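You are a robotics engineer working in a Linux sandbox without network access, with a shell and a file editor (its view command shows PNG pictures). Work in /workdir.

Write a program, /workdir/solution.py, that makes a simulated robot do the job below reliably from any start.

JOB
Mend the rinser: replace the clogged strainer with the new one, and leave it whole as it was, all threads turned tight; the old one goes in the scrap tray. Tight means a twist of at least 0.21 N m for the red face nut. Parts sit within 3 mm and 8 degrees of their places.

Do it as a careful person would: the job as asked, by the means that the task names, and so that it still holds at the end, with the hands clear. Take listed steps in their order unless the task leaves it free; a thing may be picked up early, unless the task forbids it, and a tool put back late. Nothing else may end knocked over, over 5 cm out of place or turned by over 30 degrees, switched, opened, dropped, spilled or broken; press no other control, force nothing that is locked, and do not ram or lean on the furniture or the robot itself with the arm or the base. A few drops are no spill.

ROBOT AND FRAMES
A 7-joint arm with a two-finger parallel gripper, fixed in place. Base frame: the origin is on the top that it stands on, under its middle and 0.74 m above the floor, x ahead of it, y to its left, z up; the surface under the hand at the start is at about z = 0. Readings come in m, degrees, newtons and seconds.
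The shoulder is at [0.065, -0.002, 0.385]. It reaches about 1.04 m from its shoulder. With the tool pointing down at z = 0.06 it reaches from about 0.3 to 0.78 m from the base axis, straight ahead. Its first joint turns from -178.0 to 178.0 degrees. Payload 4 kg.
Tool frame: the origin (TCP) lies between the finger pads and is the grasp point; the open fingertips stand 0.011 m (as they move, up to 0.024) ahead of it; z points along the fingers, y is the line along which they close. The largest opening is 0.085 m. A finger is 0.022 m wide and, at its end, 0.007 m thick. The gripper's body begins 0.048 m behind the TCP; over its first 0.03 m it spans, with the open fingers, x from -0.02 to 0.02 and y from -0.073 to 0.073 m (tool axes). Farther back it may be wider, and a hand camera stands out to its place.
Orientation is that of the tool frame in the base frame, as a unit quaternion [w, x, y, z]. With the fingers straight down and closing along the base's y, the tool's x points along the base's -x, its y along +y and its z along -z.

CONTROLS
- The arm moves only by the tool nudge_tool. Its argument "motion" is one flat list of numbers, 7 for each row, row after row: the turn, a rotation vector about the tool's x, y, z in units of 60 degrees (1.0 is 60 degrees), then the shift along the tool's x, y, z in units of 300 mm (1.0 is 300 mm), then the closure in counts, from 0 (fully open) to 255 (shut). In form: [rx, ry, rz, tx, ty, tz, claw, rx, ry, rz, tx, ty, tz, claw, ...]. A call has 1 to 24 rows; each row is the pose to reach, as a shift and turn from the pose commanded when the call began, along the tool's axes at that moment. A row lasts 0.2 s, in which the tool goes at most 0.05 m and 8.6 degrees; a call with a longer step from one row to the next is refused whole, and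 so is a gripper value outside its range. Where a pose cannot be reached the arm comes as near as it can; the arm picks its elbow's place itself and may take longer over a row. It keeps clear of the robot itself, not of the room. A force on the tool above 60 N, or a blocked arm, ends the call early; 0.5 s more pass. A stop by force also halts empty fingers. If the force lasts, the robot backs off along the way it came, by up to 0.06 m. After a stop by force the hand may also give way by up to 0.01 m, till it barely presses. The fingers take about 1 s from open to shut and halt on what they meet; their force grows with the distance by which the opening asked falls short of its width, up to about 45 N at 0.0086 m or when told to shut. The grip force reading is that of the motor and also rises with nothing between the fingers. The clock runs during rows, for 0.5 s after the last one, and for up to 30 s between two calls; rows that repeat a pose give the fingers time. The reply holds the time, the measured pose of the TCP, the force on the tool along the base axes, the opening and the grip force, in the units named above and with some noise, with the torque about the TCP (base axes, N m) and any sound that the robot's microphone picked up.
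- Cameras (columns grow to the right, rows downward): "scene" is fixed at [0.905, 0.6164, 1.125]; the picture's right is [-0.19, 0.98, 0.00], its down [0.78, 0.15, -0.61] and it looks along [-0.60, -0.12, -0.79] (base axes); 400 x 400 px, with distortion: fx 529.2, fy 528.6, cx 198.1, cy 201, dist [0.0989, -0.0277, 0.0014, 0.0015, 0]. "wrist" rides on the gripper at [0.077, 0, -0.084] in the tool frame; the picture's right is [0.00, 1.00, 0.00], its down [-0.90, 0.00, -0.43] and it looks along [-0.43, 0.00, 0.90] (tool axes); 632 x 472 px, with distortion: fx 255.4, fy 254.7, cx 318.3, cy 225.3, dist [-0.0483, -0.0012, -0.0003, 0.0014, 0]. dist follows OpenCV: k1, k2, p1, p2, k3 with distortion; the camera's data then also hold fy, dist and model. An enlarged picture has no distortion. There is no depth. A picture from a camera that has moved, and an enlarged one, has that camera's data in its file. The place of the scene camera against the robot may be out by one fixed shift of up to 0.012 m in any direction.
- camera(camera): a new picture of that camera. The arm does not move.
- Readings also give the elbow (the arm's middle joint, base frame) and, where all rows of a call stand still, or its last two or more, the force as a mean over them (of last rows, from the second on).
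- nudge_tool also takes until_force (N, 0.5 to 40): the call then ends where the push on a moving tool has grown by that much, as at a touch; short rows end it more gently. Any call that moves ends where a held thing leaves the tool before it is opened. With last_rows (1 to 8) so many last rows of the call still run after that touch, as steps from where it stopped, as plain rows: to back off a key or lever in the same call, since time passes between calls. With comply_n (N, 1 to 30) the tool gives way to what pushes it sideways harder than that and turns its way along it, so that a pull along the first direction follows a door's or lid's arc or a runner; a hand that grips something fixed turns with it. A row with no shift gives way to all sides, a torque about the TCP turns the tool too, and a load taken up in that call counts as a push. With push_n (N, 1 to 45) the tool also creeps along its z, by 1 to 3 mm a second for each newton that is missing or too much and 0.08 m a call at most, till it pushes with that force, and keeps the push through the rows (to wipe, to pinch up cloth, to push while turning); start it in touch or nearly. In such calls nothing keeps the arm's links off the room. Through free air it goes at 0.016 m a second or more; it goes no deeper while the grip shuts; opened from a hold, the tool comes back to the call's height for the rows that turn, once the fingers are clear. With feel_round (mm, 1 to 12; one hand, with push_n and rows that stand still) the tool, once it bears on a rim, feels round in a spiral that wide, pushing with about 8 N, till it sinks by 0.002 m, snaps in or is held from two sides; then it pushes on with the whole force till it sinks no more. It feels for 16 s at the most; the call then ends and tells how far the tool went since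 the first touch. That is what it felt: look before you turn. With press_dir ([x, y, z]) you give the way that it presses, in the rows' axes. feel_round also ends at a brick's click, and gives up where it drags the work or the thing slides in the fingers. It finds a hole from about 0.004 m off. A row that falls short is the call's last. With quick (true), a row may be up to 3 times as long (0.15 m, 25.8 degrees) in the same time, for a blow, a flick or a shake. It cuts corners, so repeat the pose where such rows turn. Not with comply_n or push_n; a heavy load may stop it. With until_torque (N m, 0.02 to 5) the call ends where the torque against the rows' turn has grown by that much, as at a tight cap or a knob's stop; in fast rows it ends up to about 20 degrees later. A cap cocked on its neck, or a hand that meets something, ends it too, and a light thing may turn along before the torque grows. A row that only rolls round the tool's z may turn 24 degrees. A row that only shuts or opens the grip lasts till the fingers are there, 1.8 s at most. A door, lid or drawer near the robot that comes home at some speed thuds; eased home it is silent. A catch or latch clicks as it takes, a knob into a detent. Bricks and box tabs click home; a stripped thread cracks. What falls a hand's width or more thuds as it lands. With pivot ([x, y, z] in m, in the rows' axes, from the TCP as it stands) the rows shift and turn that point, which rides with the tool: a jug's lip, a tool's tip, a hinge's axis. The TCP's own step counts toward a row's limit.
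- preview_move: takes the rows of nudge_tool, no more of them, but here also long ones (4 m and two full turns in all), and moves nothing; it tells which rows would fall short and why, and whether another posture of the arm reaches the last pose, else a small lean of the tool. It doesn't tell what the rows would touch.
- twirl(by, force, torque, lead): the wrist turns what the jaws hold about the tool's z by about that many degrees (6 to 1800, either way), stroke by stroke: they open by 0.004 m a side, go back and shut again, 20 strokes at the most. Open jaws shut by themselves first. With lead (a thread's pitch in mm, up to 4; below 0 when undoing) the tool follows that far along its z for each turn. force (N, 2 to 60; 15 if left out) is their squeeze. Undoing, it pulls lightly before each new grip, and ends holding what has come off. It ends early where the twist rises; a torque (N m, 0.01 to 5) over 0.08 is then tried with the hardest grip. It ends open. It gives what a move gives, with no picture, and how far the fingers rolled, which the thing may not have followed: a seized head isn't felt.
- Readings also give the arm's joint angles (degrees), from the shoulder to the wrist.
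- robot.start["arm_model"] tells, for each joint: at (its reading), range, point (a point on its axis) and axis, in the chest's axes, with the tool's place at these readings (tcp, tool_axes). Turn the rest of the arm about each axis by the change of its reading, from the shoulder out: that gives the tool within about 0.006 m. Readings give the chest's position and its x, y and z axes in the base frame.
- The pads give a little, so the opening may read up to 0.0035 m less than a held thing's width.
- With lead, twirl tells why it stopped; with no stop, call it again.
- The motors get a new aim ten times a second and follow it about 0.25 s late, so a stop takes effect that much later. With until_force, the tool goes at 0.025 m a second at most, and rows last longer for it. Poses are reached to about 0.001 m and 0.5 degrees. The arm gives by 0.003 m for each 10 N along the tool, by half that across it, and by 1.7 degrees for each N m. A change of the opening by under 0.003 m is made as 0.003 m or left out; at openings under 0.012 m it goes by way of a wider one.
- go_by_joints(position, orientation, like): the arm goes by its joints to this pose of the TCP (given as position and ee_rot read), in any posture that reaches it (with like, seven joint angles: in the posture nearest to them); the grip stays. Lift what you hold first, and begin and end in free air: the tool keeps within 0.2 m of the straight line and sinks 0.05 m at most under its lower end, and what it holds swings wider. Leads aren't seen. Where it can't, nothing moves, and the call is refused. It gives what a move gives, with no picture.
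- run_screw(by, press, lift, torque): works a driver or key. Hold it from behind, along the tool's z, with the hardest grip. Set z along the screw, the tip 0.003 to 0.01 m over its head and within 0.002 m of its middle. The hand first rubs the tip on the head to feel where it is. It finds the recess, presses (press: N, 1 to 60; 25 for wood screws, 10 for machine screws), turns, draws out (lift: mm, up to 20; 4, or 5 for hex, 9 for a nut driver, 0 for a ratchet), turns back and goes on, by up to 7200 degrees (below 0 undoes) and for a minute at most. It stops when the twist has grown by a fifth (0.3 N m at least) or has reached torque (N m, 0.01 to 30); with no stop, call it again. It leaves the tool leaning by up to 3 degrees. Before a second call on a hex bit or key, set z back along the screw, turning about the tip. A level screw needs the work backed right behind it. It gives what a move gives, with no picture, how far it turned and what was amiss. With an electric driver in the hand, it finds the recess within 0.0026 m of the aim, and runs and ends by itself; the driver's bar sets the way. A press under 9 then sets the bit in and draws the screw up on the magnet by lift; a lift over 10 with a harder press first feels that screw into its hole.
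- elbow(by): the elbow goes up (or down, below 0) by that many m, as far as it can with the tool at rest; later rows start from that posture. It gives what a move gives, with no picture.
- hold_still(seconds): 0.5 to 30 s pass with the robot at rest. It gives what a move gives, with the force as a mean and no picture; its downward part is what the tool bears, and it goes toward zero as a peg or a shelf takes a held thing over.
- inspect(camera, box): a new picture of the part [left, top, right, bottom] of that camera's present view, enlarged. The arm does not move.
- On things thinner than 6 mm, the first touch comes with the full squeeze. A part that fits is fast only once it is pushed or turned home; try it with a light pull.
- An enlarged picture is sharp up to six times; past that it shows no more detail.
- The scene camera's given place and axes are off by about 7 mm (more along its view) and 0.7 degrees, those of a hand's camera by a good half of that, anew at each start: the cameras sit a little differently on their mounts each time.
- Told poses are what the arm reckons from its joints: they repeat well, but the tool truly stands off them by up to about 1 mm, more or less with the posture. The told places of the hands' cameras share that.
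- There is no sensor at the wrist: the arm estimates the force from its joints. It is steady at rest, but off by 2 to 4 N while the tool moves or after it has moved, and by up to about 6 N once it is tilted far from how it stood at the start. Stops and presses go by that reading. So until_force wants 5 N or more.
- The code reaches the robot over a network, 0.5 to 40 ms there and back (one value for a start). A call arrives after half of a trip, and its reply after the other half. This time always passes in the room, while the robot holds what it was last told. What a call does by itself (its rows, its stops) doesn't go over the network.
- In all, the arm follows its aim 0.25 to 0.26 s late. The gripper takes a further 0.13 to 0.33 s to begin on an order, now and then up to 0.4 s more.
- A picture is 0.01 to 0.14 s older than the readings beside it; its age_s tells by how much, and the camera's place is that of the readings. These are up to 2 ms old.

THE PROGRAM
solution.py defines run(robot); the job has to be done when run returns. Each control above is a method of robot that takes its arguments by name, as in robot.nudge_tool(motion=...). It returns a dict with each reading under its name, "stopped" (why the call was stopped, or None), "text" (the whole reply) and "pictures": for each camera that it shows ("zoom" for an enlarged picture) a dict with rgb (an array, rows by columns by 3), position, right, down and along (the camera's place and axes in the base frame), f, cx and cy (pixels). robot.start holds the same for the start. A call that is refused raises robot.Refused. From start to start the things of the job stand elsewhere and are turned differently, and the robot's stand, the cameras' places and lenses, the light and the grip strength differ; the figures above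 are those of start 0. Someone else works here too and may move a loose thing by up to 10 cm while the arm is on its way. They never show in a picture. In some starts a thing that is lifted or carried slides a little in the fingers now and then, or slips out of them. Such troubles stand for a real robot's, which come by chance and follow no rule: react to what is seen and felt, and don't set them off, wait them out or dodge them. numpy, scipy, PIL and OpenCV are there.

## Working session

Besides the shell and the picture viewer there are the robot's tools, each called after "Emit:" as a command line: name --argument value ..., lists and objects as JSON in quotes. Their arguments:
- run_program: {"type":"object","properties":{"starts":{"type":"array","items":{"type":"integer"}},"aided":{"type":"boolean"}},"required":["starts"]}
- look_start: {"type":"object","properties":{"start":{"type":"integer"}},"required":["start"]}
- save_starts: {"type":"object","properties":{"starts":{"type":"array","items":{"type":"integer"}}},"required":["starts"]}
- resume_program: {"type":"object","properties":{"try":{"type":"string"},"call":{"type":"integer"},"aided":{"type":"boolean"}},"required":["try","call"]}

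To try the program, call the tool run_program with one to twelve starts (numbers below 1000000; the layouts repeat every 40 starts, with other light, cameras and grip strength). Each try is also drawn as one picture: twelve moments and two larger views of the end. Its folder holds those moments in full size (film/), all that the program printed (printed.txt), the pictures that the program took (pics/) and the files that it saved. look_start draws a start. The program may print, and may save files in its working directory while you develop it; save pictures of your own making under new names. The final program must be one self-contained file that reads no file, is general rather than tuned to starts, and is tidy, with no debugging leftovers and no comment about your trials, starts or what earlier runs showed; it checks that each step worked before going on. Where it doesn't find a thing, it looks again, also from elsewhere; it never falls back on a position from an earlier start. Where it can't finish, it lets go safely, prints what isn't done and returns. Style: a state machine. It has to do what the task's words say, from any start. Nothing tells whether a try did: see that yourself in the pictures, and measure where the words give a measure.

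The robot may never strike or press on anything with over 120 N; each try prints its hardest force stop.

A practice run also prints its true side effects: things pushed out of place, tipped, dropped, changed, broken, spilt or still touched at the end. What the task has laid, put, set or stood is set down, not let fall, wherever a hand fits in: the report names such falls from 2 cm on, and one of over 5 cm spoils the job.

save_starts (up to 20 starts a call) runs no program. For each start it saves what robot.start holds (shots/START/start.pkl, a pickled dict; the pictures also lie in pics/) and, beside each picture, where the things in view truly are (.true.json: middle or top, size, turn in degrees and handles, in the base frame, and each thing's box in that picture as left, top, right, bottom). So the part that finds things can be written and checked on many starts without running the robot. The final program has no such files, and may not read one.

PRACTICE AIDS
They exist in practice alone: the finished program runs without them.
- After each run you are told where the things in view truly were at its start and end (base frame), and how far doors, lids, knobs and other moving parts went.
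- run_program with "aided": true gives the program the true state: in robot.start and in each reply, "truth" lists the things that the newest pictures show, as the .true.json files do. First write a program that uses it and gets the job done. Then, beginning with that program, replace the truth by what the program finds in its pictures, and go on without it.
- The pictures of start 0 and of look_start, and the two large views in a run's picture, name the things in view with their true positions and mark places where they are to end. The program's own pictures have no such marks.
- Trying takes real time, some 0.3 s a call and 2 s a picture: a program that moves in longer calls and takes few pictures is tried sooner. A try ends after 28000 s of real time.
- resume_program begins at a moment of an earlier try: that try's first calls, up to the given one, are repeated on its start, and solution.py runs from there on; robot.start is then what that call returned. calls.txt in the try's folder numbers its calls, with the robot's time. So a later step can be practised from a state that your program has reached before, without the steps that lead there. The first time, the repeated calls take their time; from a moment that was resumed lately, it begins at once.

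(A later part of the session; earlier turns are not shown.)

View /workdir/view/scenes0.png

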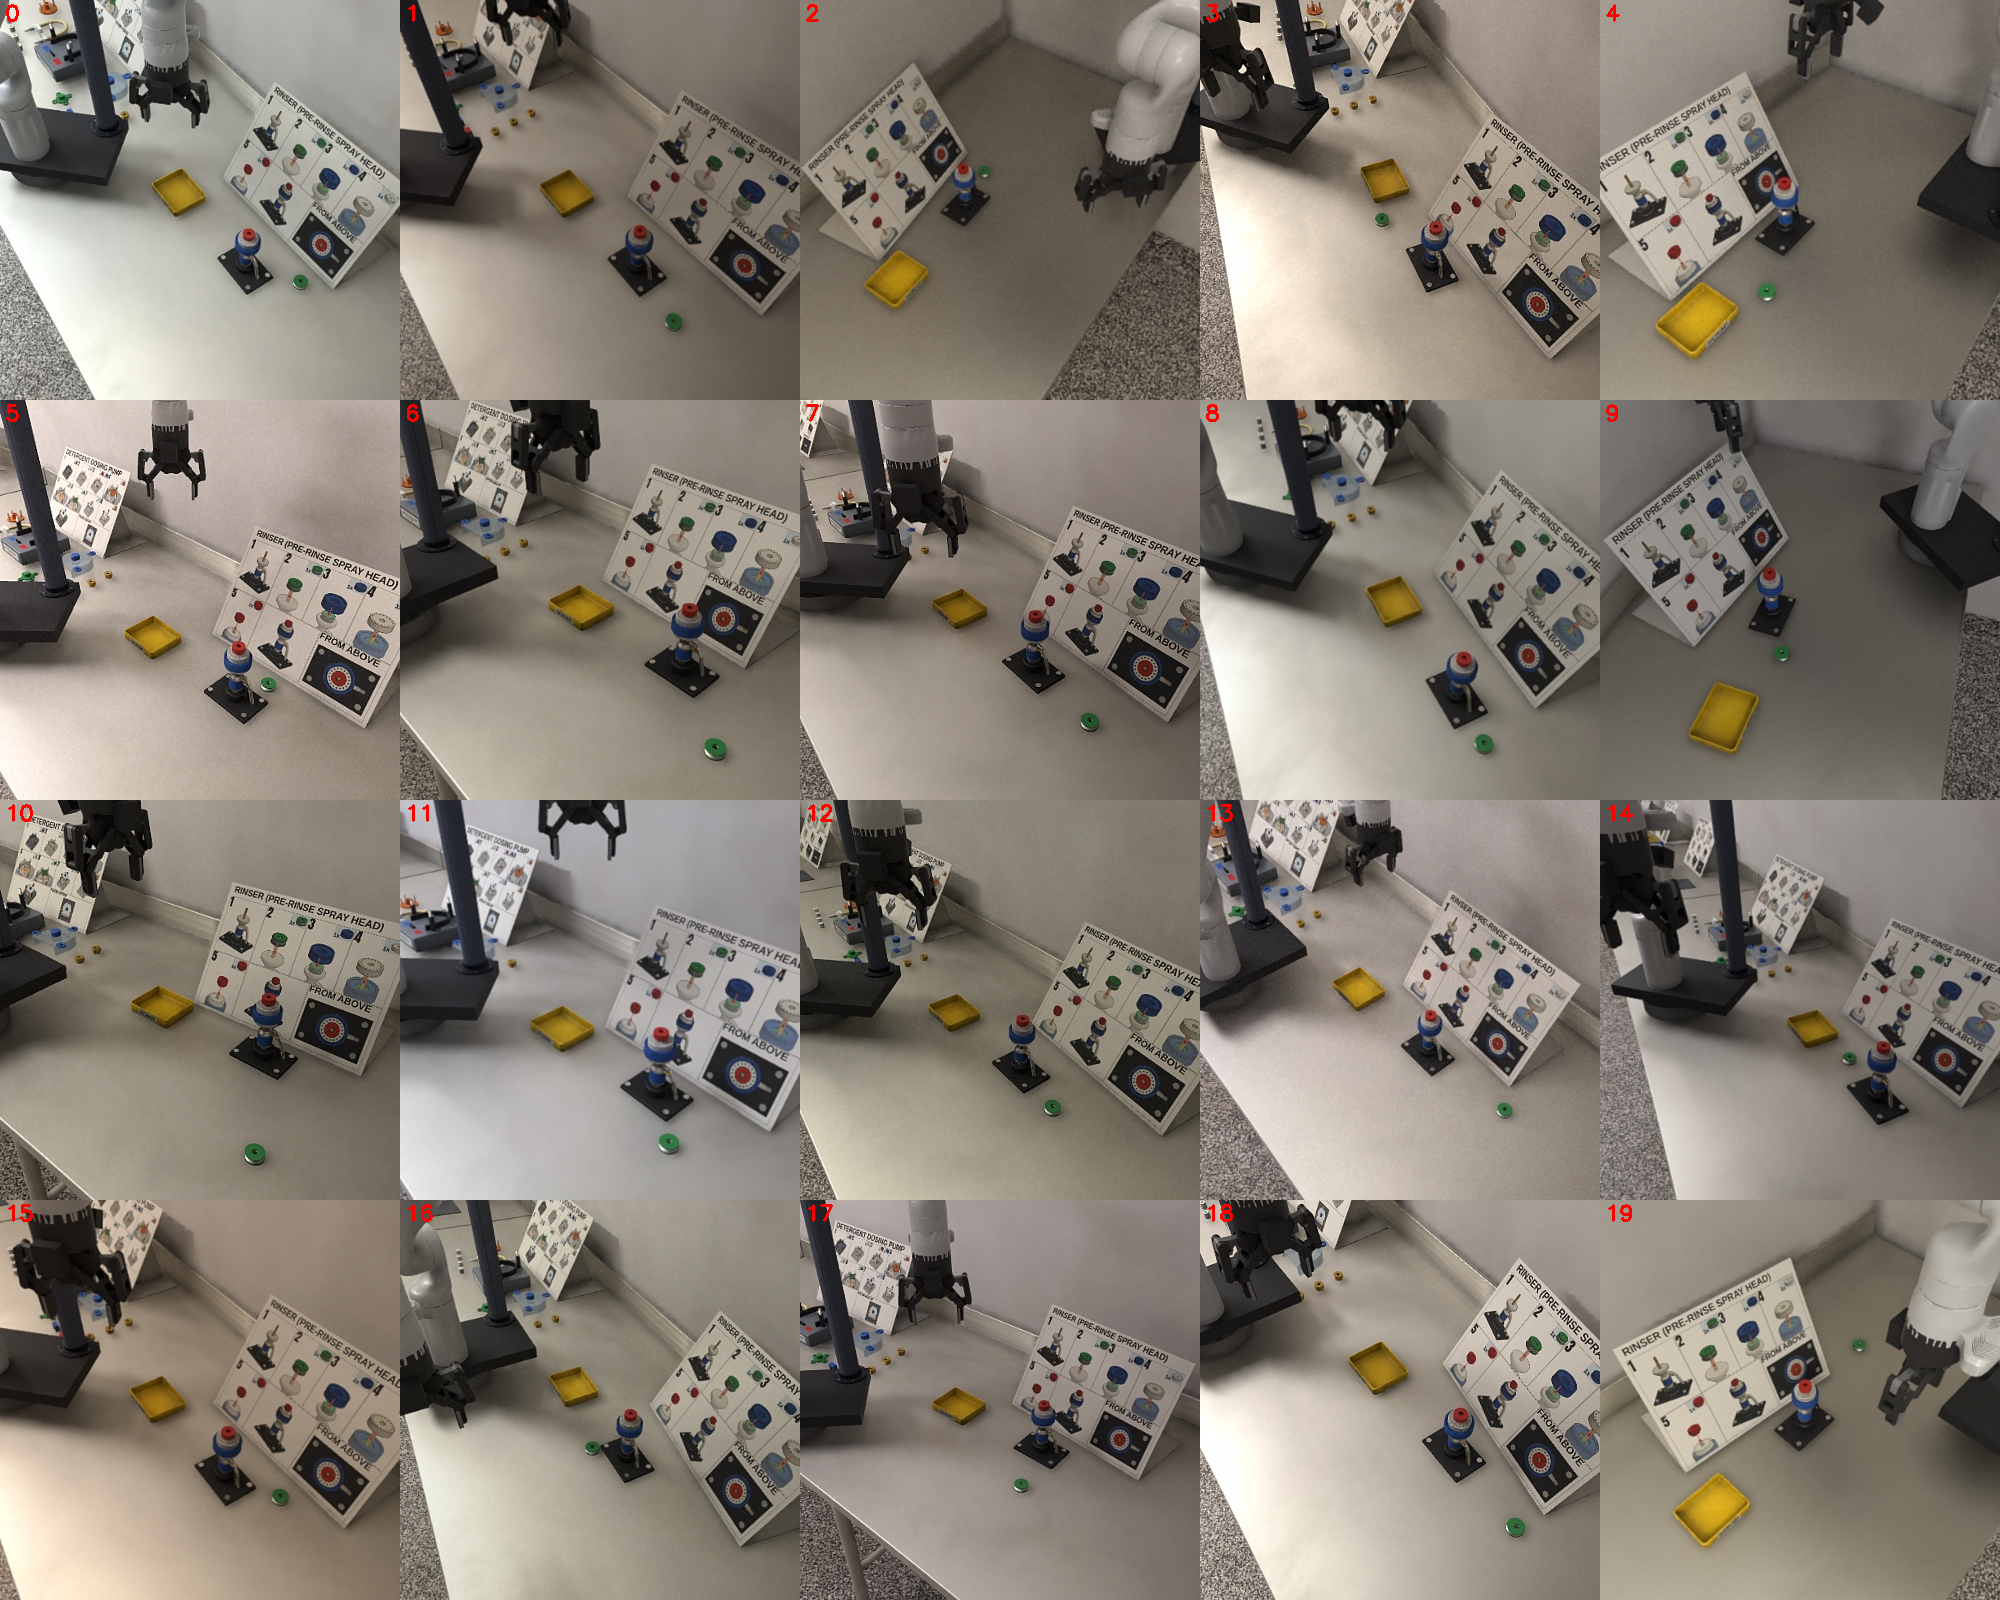

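View /workdir/view/scenes1.png

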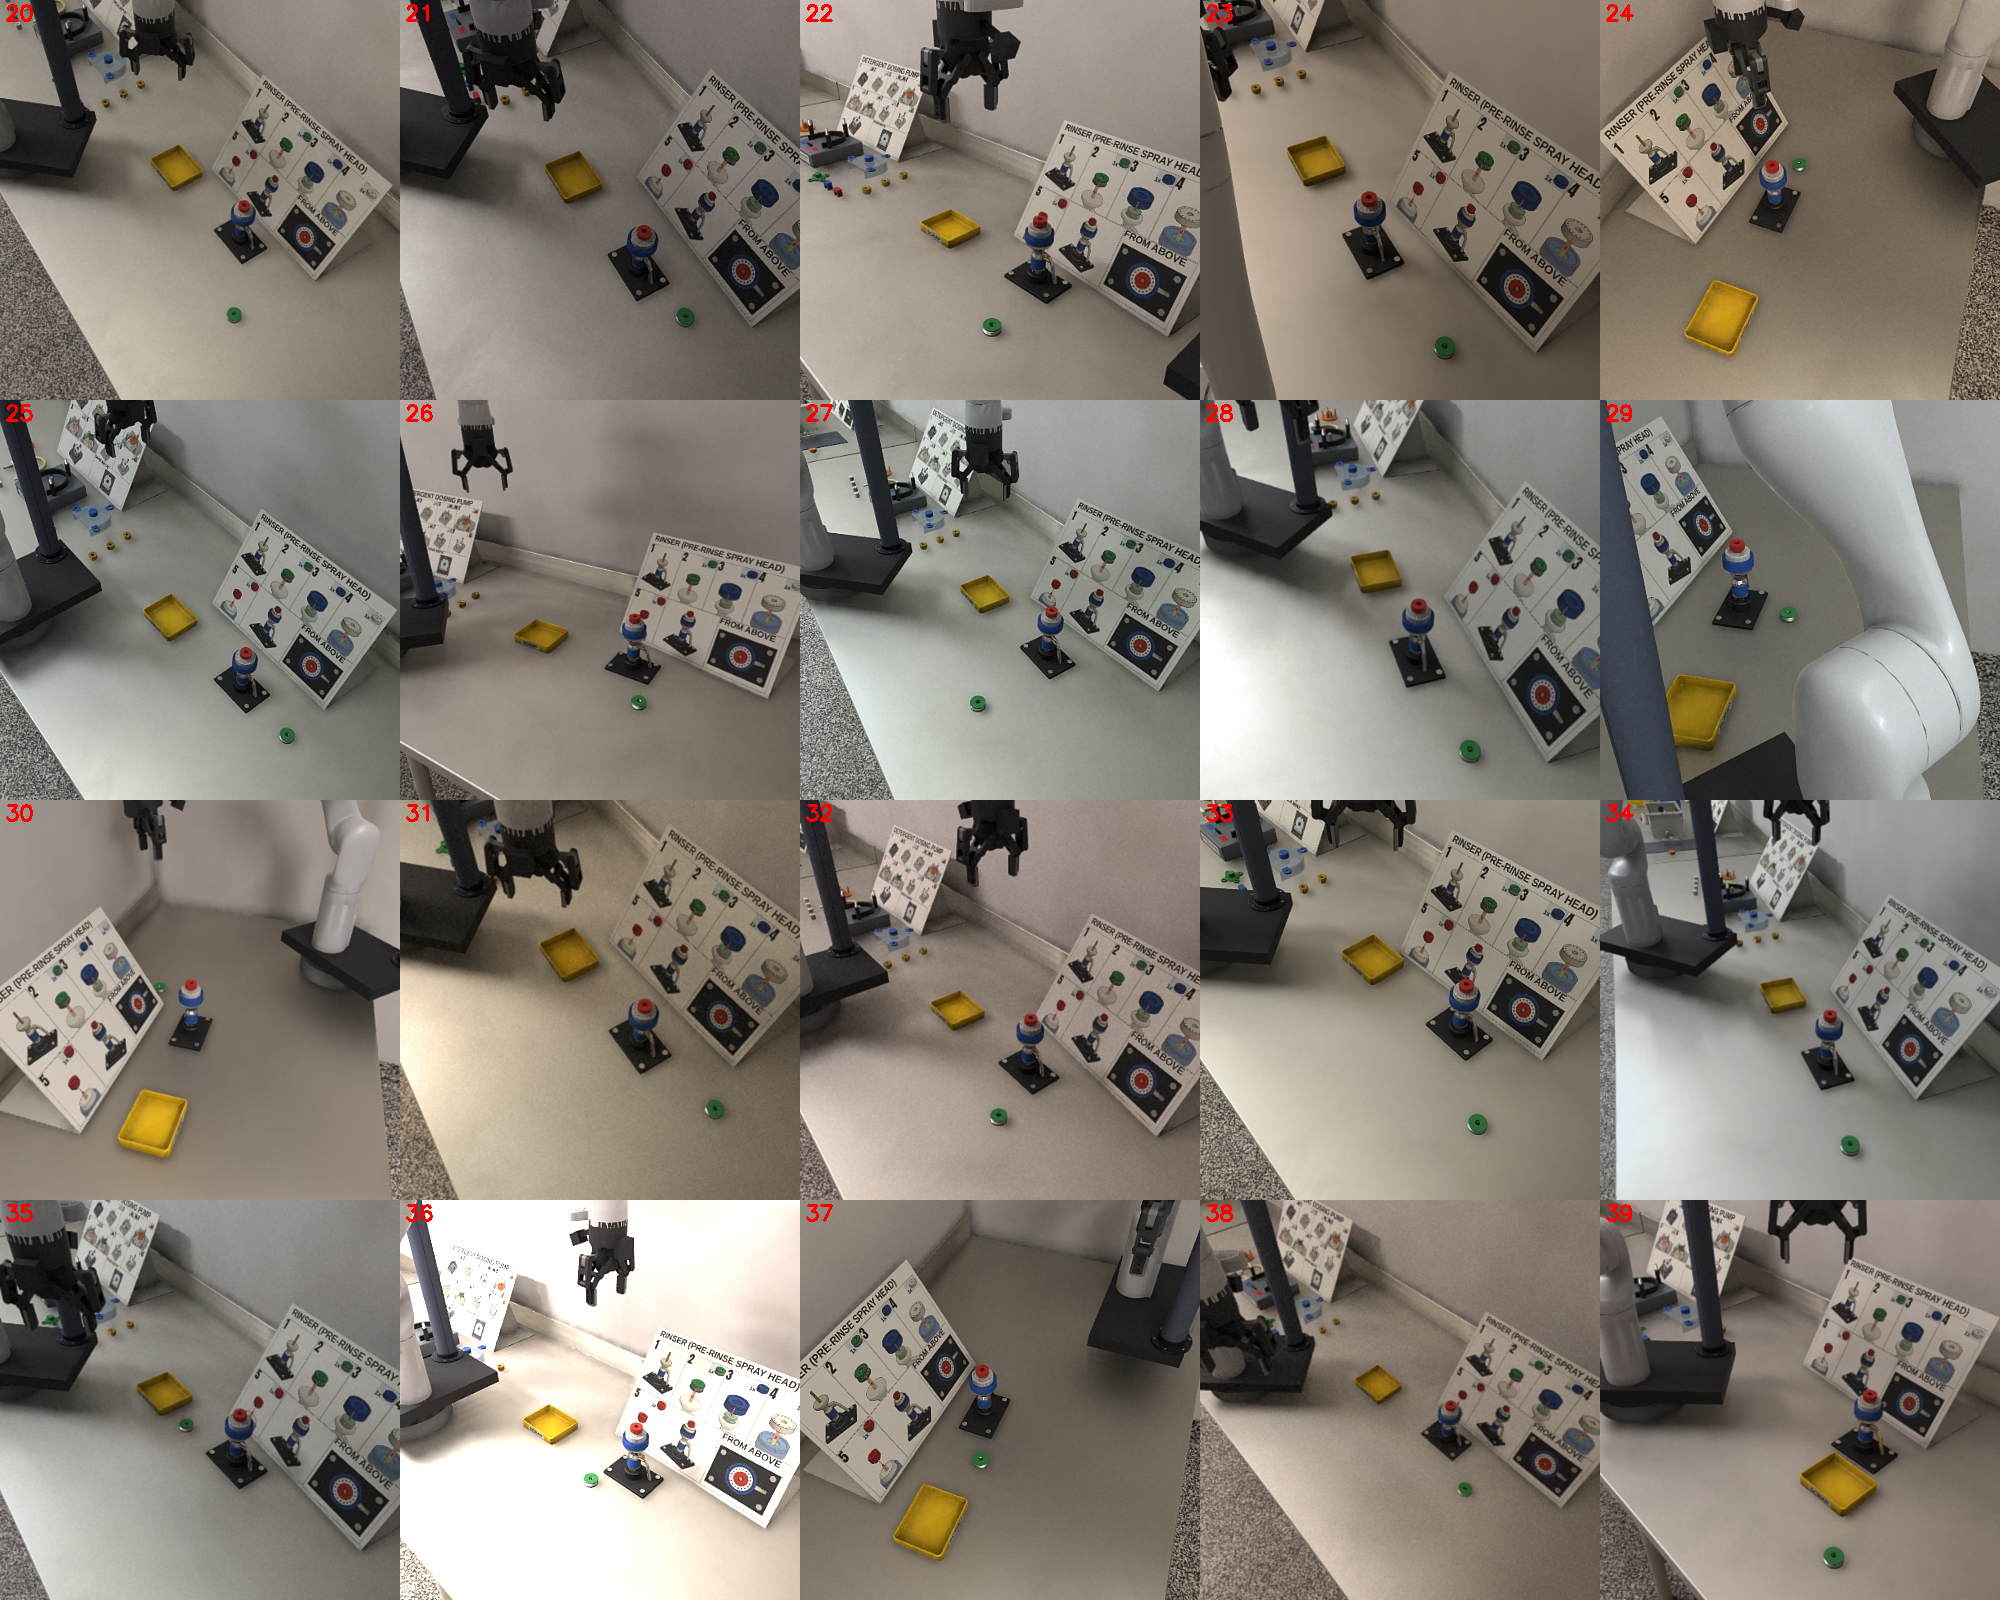

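```bash
cd /workdir; cat > solution.py <<'E'
import numpy as np
def run(robot):
    print(robot.start.keys())
    print(robot.start.get('truth'))
    for box in ([215,120,400,330],[230,150,330,250],[300,170,400,270],[215,215,315,315],[205,235,275,305],[225,235,265,275],[250,265,290,305]):
        r=robot.inspect(camera='scene',box=box)
        print(r['text'])
        print({k:(v if k!='rgb' else v.shape) for k,v in r['pictures']['zoom'].items()})
E
```

```text
(no output)
```

Emit:
run_program --starts '[5]' --aided true

```text
start 5: the program ran to its end; ended at 0 s after 7 calls; force stops 0; side effects: none; picture: runs/004_start5/film.png
truly, at the start (base frame, m): new strainer middle [0.183, 0.705, 0.007], turned 158.0 degrees; blue bumper ring middle [0.219, 0.629, 0.116], turned 45.0 degrees; white spray face middle [0.219, 0.629, 0.129], turned 45.0 degrees; red face nut middle [0.219, 0.629, 0.144], turned 45.0 degrees; scrap tray top [0.028, 0.424, 0.004], turned 45.0 degrees; scrap tray middle [0.028, 0.424, 0.013], turned 45.0 degrees; leaflet middle [0.077, 0.797, 0.133], turned 47.0 degrees
truly, at the end (base frame, m): new strainer middle [0.183, 0.705, 0.007], turned 158.0 degrees; blue bumper ring middle [0.219, 0.629, 0.116], turned 45.0 degrees; white spray face middle [0.219, 0.629, 0.129], turned 45.0 degrees; red face nut middle [0.219, 0.629, 0.144], turned 45.0 degrees; scrap tray top [0.028, 0.424, 0.004], turned 45.0 degrees; scrap tray middle [0.028, 0.424, 0.013], turned 45.0 degrees; leaflet middle [0.077, 0.797, 0.133], turned 47.0 degrees
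6, 0.153]}, {'name': 'scrap tray', 'top': [0.028, 0.424, 0.004], 'size': [0.114, 0.094], 'yaw': 45.0}, {'name': 'scrap tray', 'centre': [0.028, 0.424, 0.013], 'size': [0.12, 0.1, 0.025], 'yaw': 45.0, 'tilt': 0, 'foot_top_z': [0.0, 0.025]}, {'name': 'leaflet', 'centre': [0.077, 0.797, 0.133], 'size': [0.42, 0.193, 0.265], 'yaw': 47.0, 'tilt': 0, 'foot_top_z': [0.0, 0.265]}]
1.92 times; it has an f, cx and cy of its own
{'position': array([0.8418, 0.5648, 0.7074]), 'right': array([-0.0276,  0.9996,  0.    ]), 'down': array([ 0.5719,  0.0158, -0.8202]), 'along': array([-0.8199, -0.0226, -0.5721]), 'f': 790.2, 'cx': 19.7, 'cy': 154.9, 'age_s': 0.08, 'rgb': (400, 400, 3)}
4.00 times; it has an f, cx and cy of its own
{'position': array([0.8418, 0.5648, 0.7074]), 'right': array([-0.0276,  0.9996,  0.    ]), 'down': array([ 0.5719,  0.0158, -0.8202]), 'along': array([-0.8199, -0.0226, -0.5721]), 'f': 1650.7, 'cx': -125.0, 'cy': 203.9, 'age_s': 0.12, 'rgb': (400, 400, 3)}
4.03 times; it has an f, cx and cy of its own
{'position': array([0.8418, 0.5648, 0.7074]), 'right': array([-0.0276,  0.9996,  0.    ]), 'down': array([ 0.5719,  0.0158, -0.8202]), 'along': array([-0.8199, -0.0226, -0.5721]), 'f': 1661.4, 'cx': -399.5, 'cy': 124.3, 'age_s': 0.083, 'rgb': (400, 400, 3)}
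4.03 times; it has an f, cx and cy of its own
{'position': array([0.8418, 0.5648, 0.7074]), 'right': array([-0.0276,  0.9996,  0.    ]), 'down': array([ 0.5719,  0.0158, -0.8202]), 'along': array([-0.8199, -0.0226, -0.5721]), 'f': 1660.0, 'cx': -67.0, 'cy': -55.8, 'age_s': 0.113, 'rgb': (400, 400, 3)}
5.74 times; it has an f, cx and cy of its own
{'position': array([0.8418, 0.5648, 0.7074]), 'right': array([-0.0276,  0.9996,  0.    ]), 'down': array([ 0.5719,  0.0158, -0.8202]), 'along': array([-0.8199, -0.0226, -0.5721]), 'f': 2364.4, 'cx': -39.0, 'cy': -193.6, 'age_s': 0.087, 'rgb': (400, 400, 3)}
10.04 times; it has an f, cx and cy of its own
{'position': array([0.8418, 0.5648, 0.7074]), 'right': array([-0.0276,  0.9996,  0.    ]), 'down': array([ 0.5719,  0.0158, -0.8202]), 'along': array([-0.8199, -0.0226, -0.5721]), 'f': 4140.0, 'cx': -269.2, 'cy': -340.7, 'age_s': 0.127, 'rgb': (400, 400, 3)}
10.08 times; it has an f, cx and cy of its own
{'position': array([0.8418, 0.5648, 0.7074]), 'right': array([-0.0276,  0.9996,  0.    ]), 'down': array([ 0.5719,  0.0158, -0.8202]), 'along': array([-0.8199, -0.0226, -0.5721]), 'f': 4156.7, 'cx': -518.6, 'cy': -640.4, 'age_s': 0.1, 'rgb': (400, 400, 3)}
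```

```bash
cd /workdir; ls -R runs/004_start5; cat runs/004_start5/calls.txt; head -c 1500 runs/004_start5/printed.txt; cat > tools/mont.py <<'E'
import sys, cv2, numpy as np
out=sys.argv[1]; cols=int(sys.argv[2]); sc=float(sys.argv[3]); fs=sys.argv[4:]
ims=[cv2.imread(f) for f in fs]
h=max(i.shape[0] for i in ims); w=max(i.shape[1] for i in ims)
t=[]
for f,i in zip(fs,ims):
    c=np.zeros((h,w,3),np.uint8); c[:i.shape[0],:i.shape[1]]=i
    c=cv2.resize(c,None,fx=sc,fy=sc,interpolation=cv2.INTER_AREA if sc<1 else cv2.INTER_CUBIC)
    p=f.split('/'); lab=(p[1][:14]+' ' if len(p)>2 else '')+p[-1][:-4]
    cv2.putText(c,lab,(4,14),0,0.45,(0,0,0),3);cv2.putText(c,lab,(4,14),0,0.45,(0,255,255),1); t.append(c)
while len(t)%cols: t.append(np.zeros_like(t[0]))
cv2.imwrite(out,np.vstack([np.hstack(t[i:i+cols]) for i in range(0,len(t),cols)]))
E
python3 tools/mont.py view/m.png 3 1.5 $(ls runs/004_start5/pics/*zoom*.png | tail -6)
```

```text
runs/004_start5:
calls.txt
film
film.png
pics
printed.txt
solution.py

runs/004_start5/film:
00_0s.png
01_0s.png
02_0s.png
03_0s.png
04_0s.png
05_0s.png
06_0s.png
07_0s.png
08_0s.png
09_0s.png
10_0s.png
11_0s.png

runs/004_start5/pics:
000_scene.json
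000_scene.png
000_wrist.json
000_wrist.png
001_zoom.json
001_zoom.png
002_zoom.json
002_zoom.png
003_zoom.json
003_zoom.png
004_zoom.json
004_zoom.png
005_zoom.json
005_zoom.png
006_zoom.json
006_zoom.png
007_zoom.json
007_zoom.png
1 0.0 s inspect
2 0.1 s inspect
3 0.1 s inspect
4 0.1 s inspect
5 0.2 s inspect
6 0.2 s inspect
7 0.2 s inspect
dict_keys(['stopped', 'text', 'clock', 'position', 'ee_rot', 'wrist_force', 'ft_torque', 'opening', 'grasp_force', 'joint angles', 'elbow', 'chest position', 'chest axes', 'truth', 'pictures', 'arm_model'])
[{'name': 'new strainer', 'centre': [0.183, 0.705, 0.007], 'size': [0.034, 0.034, 0.014], 'yaw': 158.0, 'tilt': 0, 'foot_top_z': [0.0, 0.014]}, {'name': 'blue bumper ring', 'centre': [0.219, 0.629, 0.116], 'size': [0.058, 0.058, 0.021], 'yaw': 45.0, 'tilt': 0, 'foot_top_z': [0.105, 0.126]}, {'name': 'white spray face', 'centre': [0.219, 0.629, 0.129], 'size': [0.045, 0.045, 0.013], 'yaw': 45.0, 'tilt': 0, 'foot_top_z': [0.123, 0.136]}, {'name': 'red face nut', 'centre': [0.219, 0.629, 0.144], 'size': [0.028, 0.028, 0.017], 'yaw': 45.0, 'tilt': 0, 'foot_top_z': [0.136, 0.153]}, {'name': 'scrap tray', 'top': [0.028, 0.424, 0.004], 'size': [0.114, 0.094], 'yaw': 45.0}, {'name': 'scrap tray', 'centre': [0.028, 0.424, 0.013], 'size': [0.12, 0.1, 0.025], 'yaw': 45.0, 'tilt': 0, 'foot_top_z': [0.0, 0.025]}, {'name': 'leaflet', 'centre': [0.077, 0.797, 0.133], 'size': [0.42, 0.193, 0.265], 'yaw': 47.0, 'tilt': 0, 'foot_top_z': [0.0, 0.265]}]
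1.92 times; it has an f, cx and cy of its own
{'position': array([0.8418, 0.5648, 0.7074]), 'right': array([-0.0276,  0.9996,  0.    ]), 'down': array([ 0.5719,  0.0158, -0.8202]), 'along': array([-0.8199, -0.0226, -0.5721]), 'f': 790.2, 'cx': 19.7, 'cy': 154.9, 'age_s': 0.08, 'rgb': (400, 400, 3)}
4.00 times; it has an f, cx and cy of its own
```

View /workdir/view/m.png

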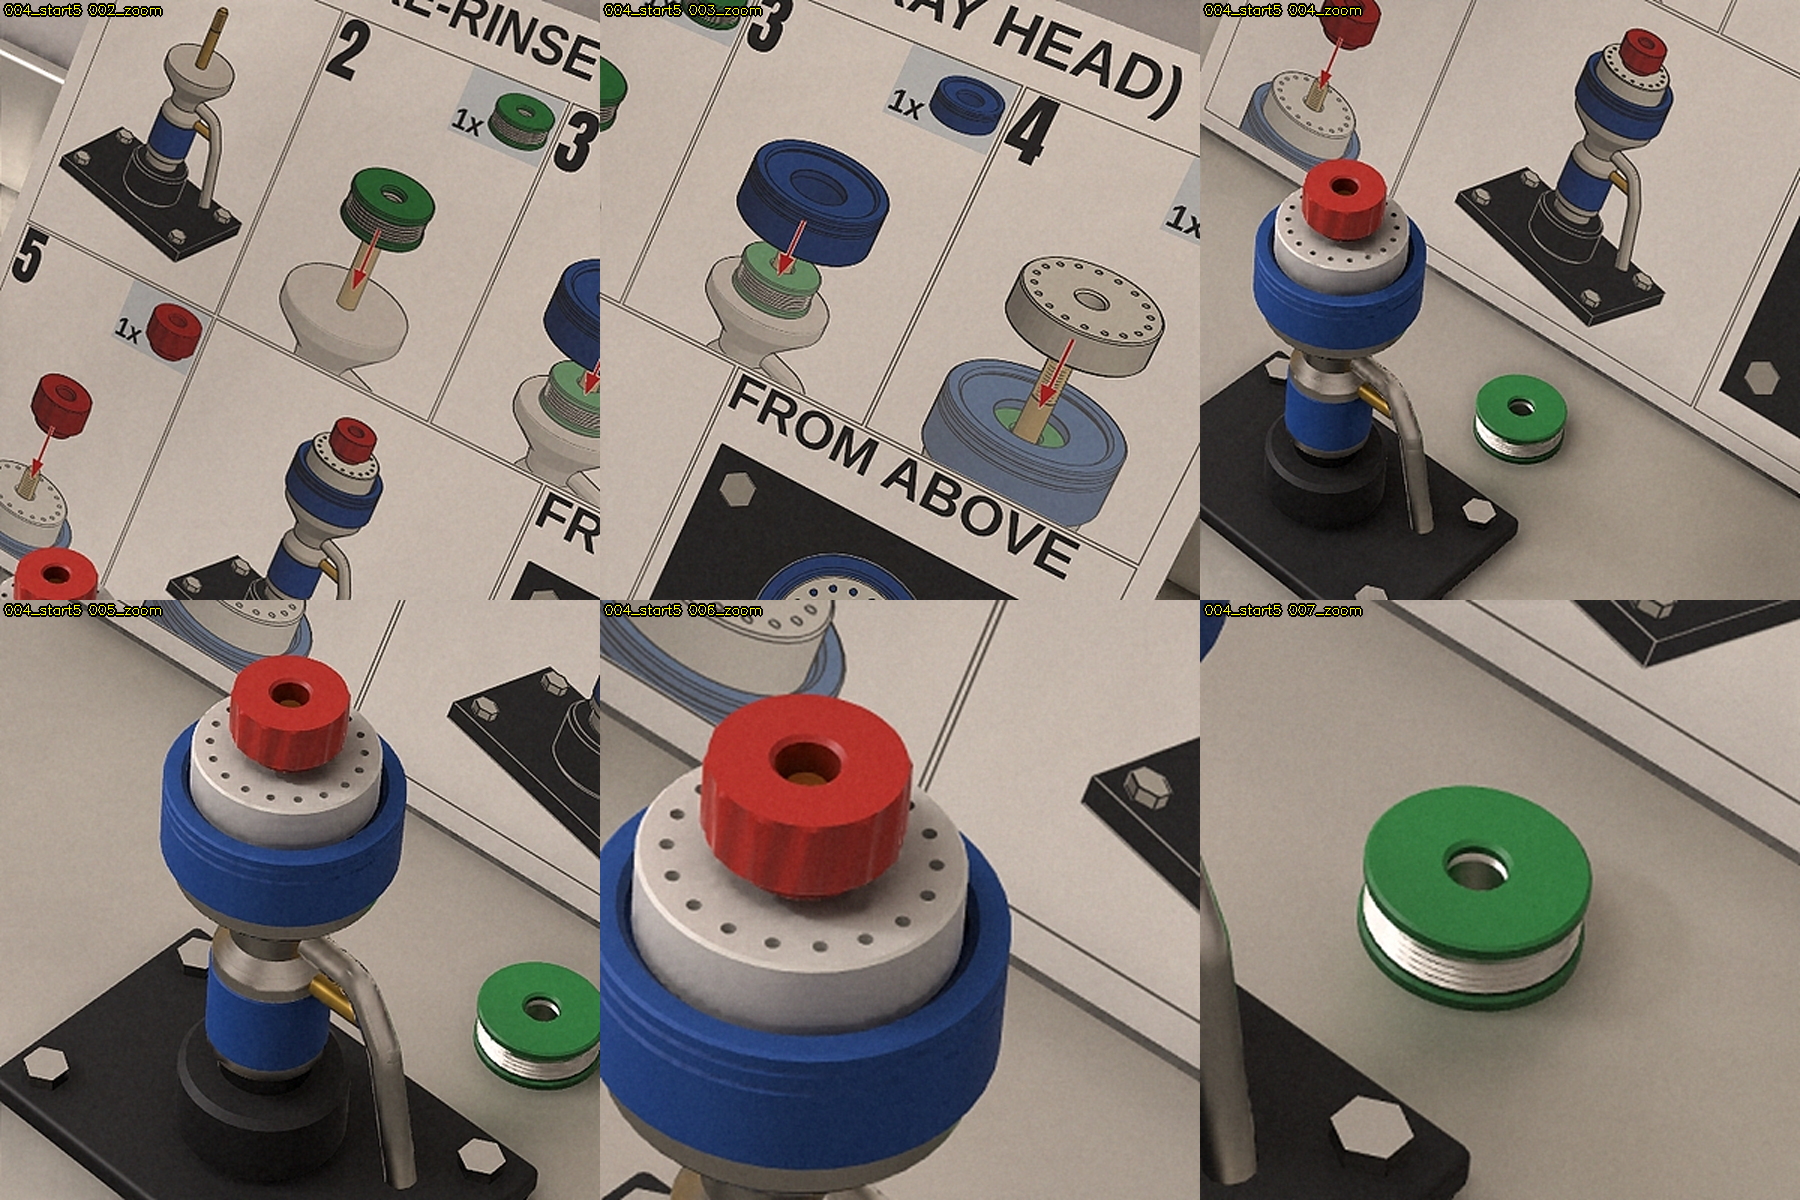

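```bash
cd /workdir; mkdir -p dev; cat > dev/base0.py <<'E'
import numpy as np, cv2, pickle
from scipy.spatial.transform import Rotation as Rot
np.set_printoptions(precision=4, suppress=True, linewidth=160)
def quat_R(q): return Rot.from_quat([q[1],q[2],q[3],q[0]]).as_matrix()
def down(yaw):
    c,s=np.cos(np.radians(yaw)),np.sin(np.radians(yaw))
    return np.array([[c,s,0],[s,-c,0],[0,0,-1.]])
class Arm:
    def __init__(s,robot,claw=0):
        s.robot=robot; s.claw=claw; s.take(robot.start,'start')
    def take(s,r,tag=''):
        s.r=r; s.p=np.array(r['position']); s.R=quat_R(r['ee_rot'])
        yaw=np.degrees(np.arctan2(s.R[1,0],s.R[0,0]))
        print(f"{tag} t={r['clock']} p={s.p} yaw={yaw:.1f} z={s.R[:,2]} F={r['wrist_force']} T={r['ft_torque']} op={r['opening']} gf={r['grasp_force']} j={r['joint angles']} stop={r['stopped']} pics={list(r.get('pictures',{}))}")
        return r
    def move(s,p=None,R=None,claw=None,step=0.04,hold=0,tag='mv',**kw):
        p=s.p if p is None else np.array(p,float); R=s.R if R is None else R
        if claw is not None: s.claw=claw
        d=s.R.T@(p-s.p); w=Rot.from_matrix(s.R.T@R).as_rotvec(degrees=True)
        n=int(max(1,np.ceil(np.linalg.norm(d)/step),np.ceil(np.linalg.norm(w)/8)))
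        m=min(n,24-hold)
        rows=[[*(w*k/n/60),*(d*k/n/.3),s.claw] for k in range(1,m+1)]
        rows+= [rows[-1]]*hold
        r=s.take(s.robot.nudge_tool(motion=[float(v) for row in rows for v in row],**kw),tag)
        if m<n and not r['stopped']: return s.move(p,R,step=step,hold=hold,tag=tag,**kw)
        return r
    def grip(s,claw,n=1):
        s.claw=claw
        return s.take(s.robot.nudge_tool(motion=[0,0,0,0,0,0,claw]*n),f'grip{claw}')
def thing(r,name):
    for t in r.get('truth',[]):
        if t['name']==name and 'centre' in t: return t
def extra(r):
    print('   >>',' | '.join(l for l in r['text'].split('\n') if l.split(':')[0] not in ('clock','position','ee_rot','wrist_force','ft_torque','opening','grasp_force','joint angles','elbow','chest position','chest axes')))
E
cat dev/base0.py > solution.py; cat >> solution.py <<'E'
def run(robot):
    a=Arm(robot)
    c=np.array(thing(robot.start,'red face nut')['centre'])
    az=np.degrees(np.arctan2(c[1],c[0]-.06))
    yaw=az+90
    r=a.move([c[0],c[1],0.25],down(yaw)); extra(r); print(r.keys())
    for k in (40,80,120,160,200,255,120,0): a.grip(k)
    a.move([c[0],c[1],0.20],down(yaw))
    robot.inspect(camera='wrist',box=[258,200,378,290])
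    a.move([c[0],c[1],0.163],down(yaw),claw=110)
    robot.inspect(camera='wrist',box=[238,240,398,360])
    a.grip(255)
    robot.inspect(camera='wrist',box=[238,240,398,360])
    for i in range(3):
        r=a.take(robot.twirl(by=-1800,force=30,lead=-1.25),'twirl'); extra(r)
        r2=robot.camera(camera='wrist'); print(thing(r2,'red face nut'))
        if r['grasp_force']>5 and r['opening']<0.03: break
E
```

```text
(no output)
```

Emit:
run_program --starts '[0]' --aided true

```text
start 0: the program ran to its end; ended at 231 s after 21 calls; force stops 0; side effects: valve thumb nut is still touched; picture: runs/005_start0/film.png
truly, at the start (base frame, m): new strainer middle [0.27, 0.727, 0.007], turned 36.0 degrees; blue bumper ring middle [0.254, 0.594, 0.116], turned 45.0 degrees; white spray face middle [0.254, 0.594, 0.129], turned 45.0 degrees; red face nut middle [0.254, 0.594, 0.144], turned 45.0 degrees; scrap tray top [0.064, 0.389, 0.004], turned 45.0 degrees; scrap tray middle [0.064, 0.389, 0.013], turned 45.0 degrees
truly, at the end (base frame, m): new strainer middle [0.27, 0.727, 0.007], turned 36.0 degrees; blue bumper ring middle [0.254, 0.594, 0.116], turned 45.0 degrees; white spray face middle [0.254, 0.594, 0.13], turned 45.0 degrees; red face nut middle [0.255, 0.594, 0.157], turned 137.0 degrees; scrap tray top [0.064, 0.389, 0.004], turned 45.0 degrees; leaflet middle [0.06, 0.714, 0.133], turned 47.0 degrees; scrap tray middle [0.064, 0.389, 0.013], turned 45.0 degrees
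[]
grip255 t=8.7 p=[0.2535 0.5941 0.2501] yaw=161.9 z=[-0.0046 -0.0033 -1.    ] F=[0.4, 1.0, 1.1] T=[-0.24, -0.13, 0.03] op=0.0 gf=33.1 j=[70.8, 50.7, -2.2, 56.4, 1.6, 73.2, 89.2] stop=None pics=[]
grip120 t=10.3 p=[0.2535 0.5941 0.2501] yaw=161.9 z=[-0.0046 -0.0033 -1.    ] F=[0.4, 1.0, 1.1] T=[-0.24, -0.12, 0.03] op=0.0449 gf=0.0 j=[70.8, 50.7, -2.2, 56.4, 1.6, 73.2, 89.2] stop=None pics=[]
grip0 t=11.6 p=[0.2535 0.5941 0.25  ] yaw=161.9 z=[-0.0046 -0.0033 -1.    ] F=[0.4, 1.1, 1.1] T=[-0.24, -0.12, 0.03] op=0.0848 gf=0.0 j=[70.8, 50.7, -2.2, 56.4, 1.6, 73.2, 89.2] stop=None pics=[]
mv t=12.5 p=[0.2545 0.5941 0.1995] yaw=161.9 z=[ 0.0059 -0.0009 -1.    ] F=[-1.3, 0.3, 1.3] T=[-0.1, -0.34, 0.01] op=0.0848 gf=0.1 j=[70.8, 53.4, -2.4, 60.4, 2.4, 66.2, 88.6] stop=None pics=[]
mv t=13.8 p=[0.2541 0.594  0.1634] yaw=161.9 z=[-0.002   0.0003 -1.    ] F=[0.1, 0.2, 0.3] T=[-0.1, -0.13, 0.06] op=0.0488 gf=0.1 j=[70.4, 55.8, -2.9, 62.4, 2.6, 61.7, 88.6] stop=None pics=[]
grip255 t=15.4 p=[0.2541 0.5941 0.1637] yaw=161.9 z=[-0.0017  0.0023 -1.    ] F=[0.1, 0.3, 0.6] T=[-0.09, -0.16, 0.06] op=0.0281 gf=44.9 j=[70.4, 55.8, -2.9, 62.5, 2.6, 61.7, 88.6] stop=None pics=[]
twirl t=89.2 p=[0.2542 0.5932 0.1666] yaw=-108.6 z=[-0.0005 -0.0028 -1.    ] F=[0.0, 0.1, 0.9] T=[-0.05, -0.08, 0.04] op=0.0415 gf=0.1 j=[55.3, 62.2, -41.0, 61.0, 38.4, 69.3, 158.2] stop=None pics=[]
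   >> mean force: [-0.09, 0.07, 0.85] | fingers rolled: -810.0 | strokes: 6
{'name': 'red face nut', 'centre': [0.254, 0.594, 0.147], 'size': [0.028, 0.028, 0.017], 'yaw': 135.0, 'tilt': 0, 'foot_top_z': [0.139, 0.156]}
twirl t=161.2 p=[0.2545 0.5944 0.171 ] yaw=-108.7 z=[ 0.0053  0.0063 -1.    ] F=[0.7, 0.5, 2.2] T=[-0.12, 0.07, -0.05] op=0.0415 gf=0.1 j=[54.1, 62.7, -44.6, 61.4, 41.8, 70.1, 156.2] stop=None pics=[]
   >> mean force: [0.77, 0.42, 2.17] | fingers rolled: -720.0 | strokes: 5
{'name': 'red face nut', 'centre': [0.254, 0.594, 0.15], 'size': [0.028, 0.028, 0.017], 'yaw': 136.0, 'tilt': 0, 'foot_top_z': [0.141, 0.158]}
twirl t=230.7 p=[0.2554 0.5943 0.1785] yaw=-108.8 z=[-0.0089  0.0158 -0.9998] F=[-0.4, 0.0, 0.8] T=[-0.08, -0.06, 0.02] op=0.0281 gf=44.5 j=[52.8, 62.5, -46.5, 61.6, 42.2, 70.5, 156.3] stop=it has come off its thread and is still held pics=[]
   >> fingers rolled: -720.0 | strokes: 5 | stopped: it has come off its thread and is still held
{'name': 'red face nut', 'centre': [0.255, 0.594, 0.157], 'size': [0.028, 0.028, 0.017], 'yaw': 137.0, 'tilt': 0, 'foot_top_z': [0.148, 0.165]}
```

```bash
cd /workdir; head -8 runs/005_start0/printed.txt; cat runs/005_start0/calls.txt; ls runs/005_start0/pics; python3 tools/mont.py view/m.png 3 1 $(ls runs/005_start0/pics/*.png | tail -6)
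```

```text
start t=0.0 p=[0.1923 0.418  0.408 ] yaw=179.9 z=[ 0.  0. -1.] F=[0.0, 0.0, 0.0] T=[0.0, 0.0, 0.0] op=0.0852 gf=0.0 j=[66.9, 18.5, -7.6, 83.9, 2.5, 77.8, 105.3] stop=None pics=['scene', 'wrist']
mv t=1.9 p=[0.2537 0.5944 0.25  ] yaw=161.9 z=[-0.0026 -0.0036 -1.    ] F=[0.4, 0.2, 2.0] T=[-0.05, -0.16, 0.03] op=0.0852 gf=0.1 j=[70.9, 50.8, -2.2, 56.2, 1.6, 73.2, 89.2] stop=None pics=[]
   >> joints allow a turn about the tool's z of: [290.0, -100.0]
dict_keys(['stopped', 'text', 'clock', 'position', 'ee_rot', 'wrist_force', 'ft_torque', 'opening', 'grasp_force', 'joint angles', 'elbow', "joints allow a turn about the tool's z of", 'chest position', 'chest axes', 'truth', 'pictures'])
grip40 t=3.1 p=[0.2535 0.5938 0.2494] yaw=161.9 z=[-0.0046 -0.0033 -1.    ] F=[0.6, 0.8, 1.2] T=[-0.18, -0.11, 0.02] op=0.0725 gf=0.1 j=[70.8, 50.7, -2.2, 56.4, 1.6, 73.1, 89.2] stop=None pics=[]
grip80 t=4.2 p=[0.2535 0.5941 0.2503] yaw=161.9 z=[-0.0046 -0.0033 -1.    ] F=[0.5, 0.9, 1.1] T=[-0.21, -0.11, 0.03] op=0.0583 gf=0.1 j=[70.8, 50.7, -2.2, 56.4, 1.6, 73.2, 89.2] stop=None pics=[]
grip120 t=5.3 p=[0.2535 0.5941 0.2502] yaw=161.9 z=[-0.0046 -0.0033 -1.    ] F=[0.4, 1.0, 1.1] T=[-0.23, -0.13, 0.03] op=0.0451 gf=0.0 j=[70.8, 50.7, -2.2, 56.4, 1.6, 73.2, 89.2] stop=None pics=[]
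grip160 t=6.5 p=[0.2535 0.5941 0.2502] yaw=161.9 z=[-0.0046 -0.0033 -1.    ] F=[0.4, 1.0, 1.0] T=[-0.22, -0.12, 0.02] op=0.0324 gf=0.0 j=[70.8, 50.7, -2.2, 56.4, 1.6, 73.2, 89.2] stop=None pics=[]
1 1.9 s nudge_tool
2 3.1 s nudge_tool
3 4.2 s nudge_tool
4 5.3 s nudge_tool
5 6.5 s nudge_tool
6 7.6 s nudge_tool
7 8.7 s nudge_tool
8 10.3 s nudge_tool
9 11.6 s nudge_tool
10 12.5 s nudge_tool
11 12.6 s inspect
12 13.8 s nudge_tool
13 13.8 s inspect
14 15.4 s nudge_tool
15 15.4 s inspect
16 89.2 s twirl
17 89.2 s camera
18 161.2 s twirl
19 161.3 s camera
20 230.7 s twirl
21 230.7 s camera
000_scene.json
000_scene.png
000_wrist.json
000_wrist.png
013_zoom.json
013_zoom.png
015_zoom.json
015_zoom.png
017_zoom.json
017_zoom.png
020_wrist.json
020_wrist.png
023_wrist.json
023_wrist.png
026_wrist.json
026_wrist.png
```

View /workdir/view/m.png

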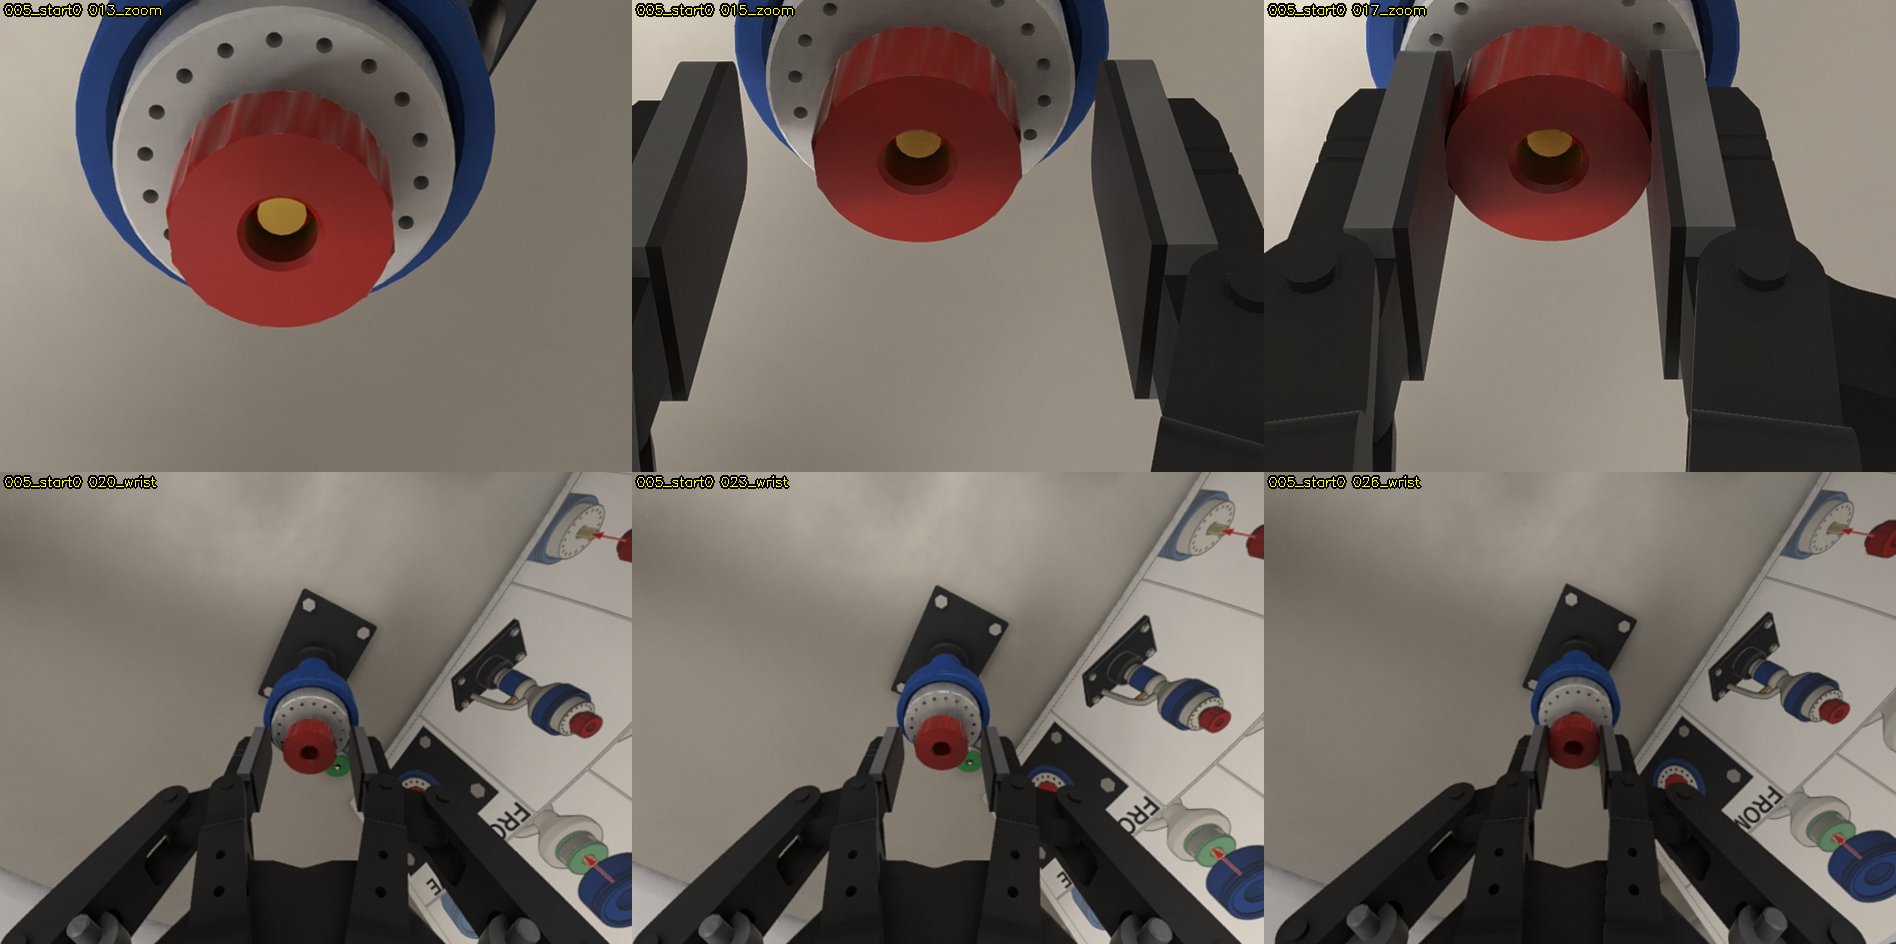

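```bash
cd /workdir; cat dev/base0.py > solution.py; cat >> solution.py <<'E'
def cl(w): return float(np.clip((0.085-w)/0.085*255,0,255))
def run(robot):
    a=Arm(robot,255)
    c=np.array([0.2542,0.594])
    yaw=-180
    R=down(yaw)
    ex=np.array([.707,.707]); ey=np.array([-.707,.707])
    park={'nut':c-.08*ex-.14*ey,'face':c-.16*ey,'ring':c+.09*ex-.15*ey,'old':np.array([.064,.389])}
    G={'nut':(.028,.1634,.136),'face':(.045,.1494,.123),'ring':(.058,.1275,.105),'old':(.034,.130,.105)}
    def z(box=[228,215,408,350]): robot.inspect(camera='wrist',box=box)
    def tr():
        r=robot.camera(camera='wrist')
        for t in r['truth']:
            if 'centre' in t and t['name'] not in('leaflet','scrap tray'): print('      ',t['name'],t['centre'],t['size'],t['yaw'],t['tilt'],t['foot_top_z'])
    for n in ('nut','face','ring','old'):
        w,zg,z0=G[n]
        if n!='nut':
            a.move([*c,.21],R,claw=cl(w+.02)); z([238,170,398,290])
            a.move([*c,zg],R); z(); a.grip(255); z()
        a.move([*c,.21],a.R,step=.01); z()
        a.move([*park[n],.21],R)
        zt=zg-z0+(.004 if n=='old' else 0)
        a.move([*park[n],zt+.012],R)
        r=a.move([*park[n],zt-.005],R,step=.002,until_force=5); extra(r)
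        a.grip(cl(w+.02)); z()
        a.move([*park[n],.21],R); tr()
    a.move([*c,.21],R); z([238,170,398,290]); tr()
E
```

```text
(no output)
```

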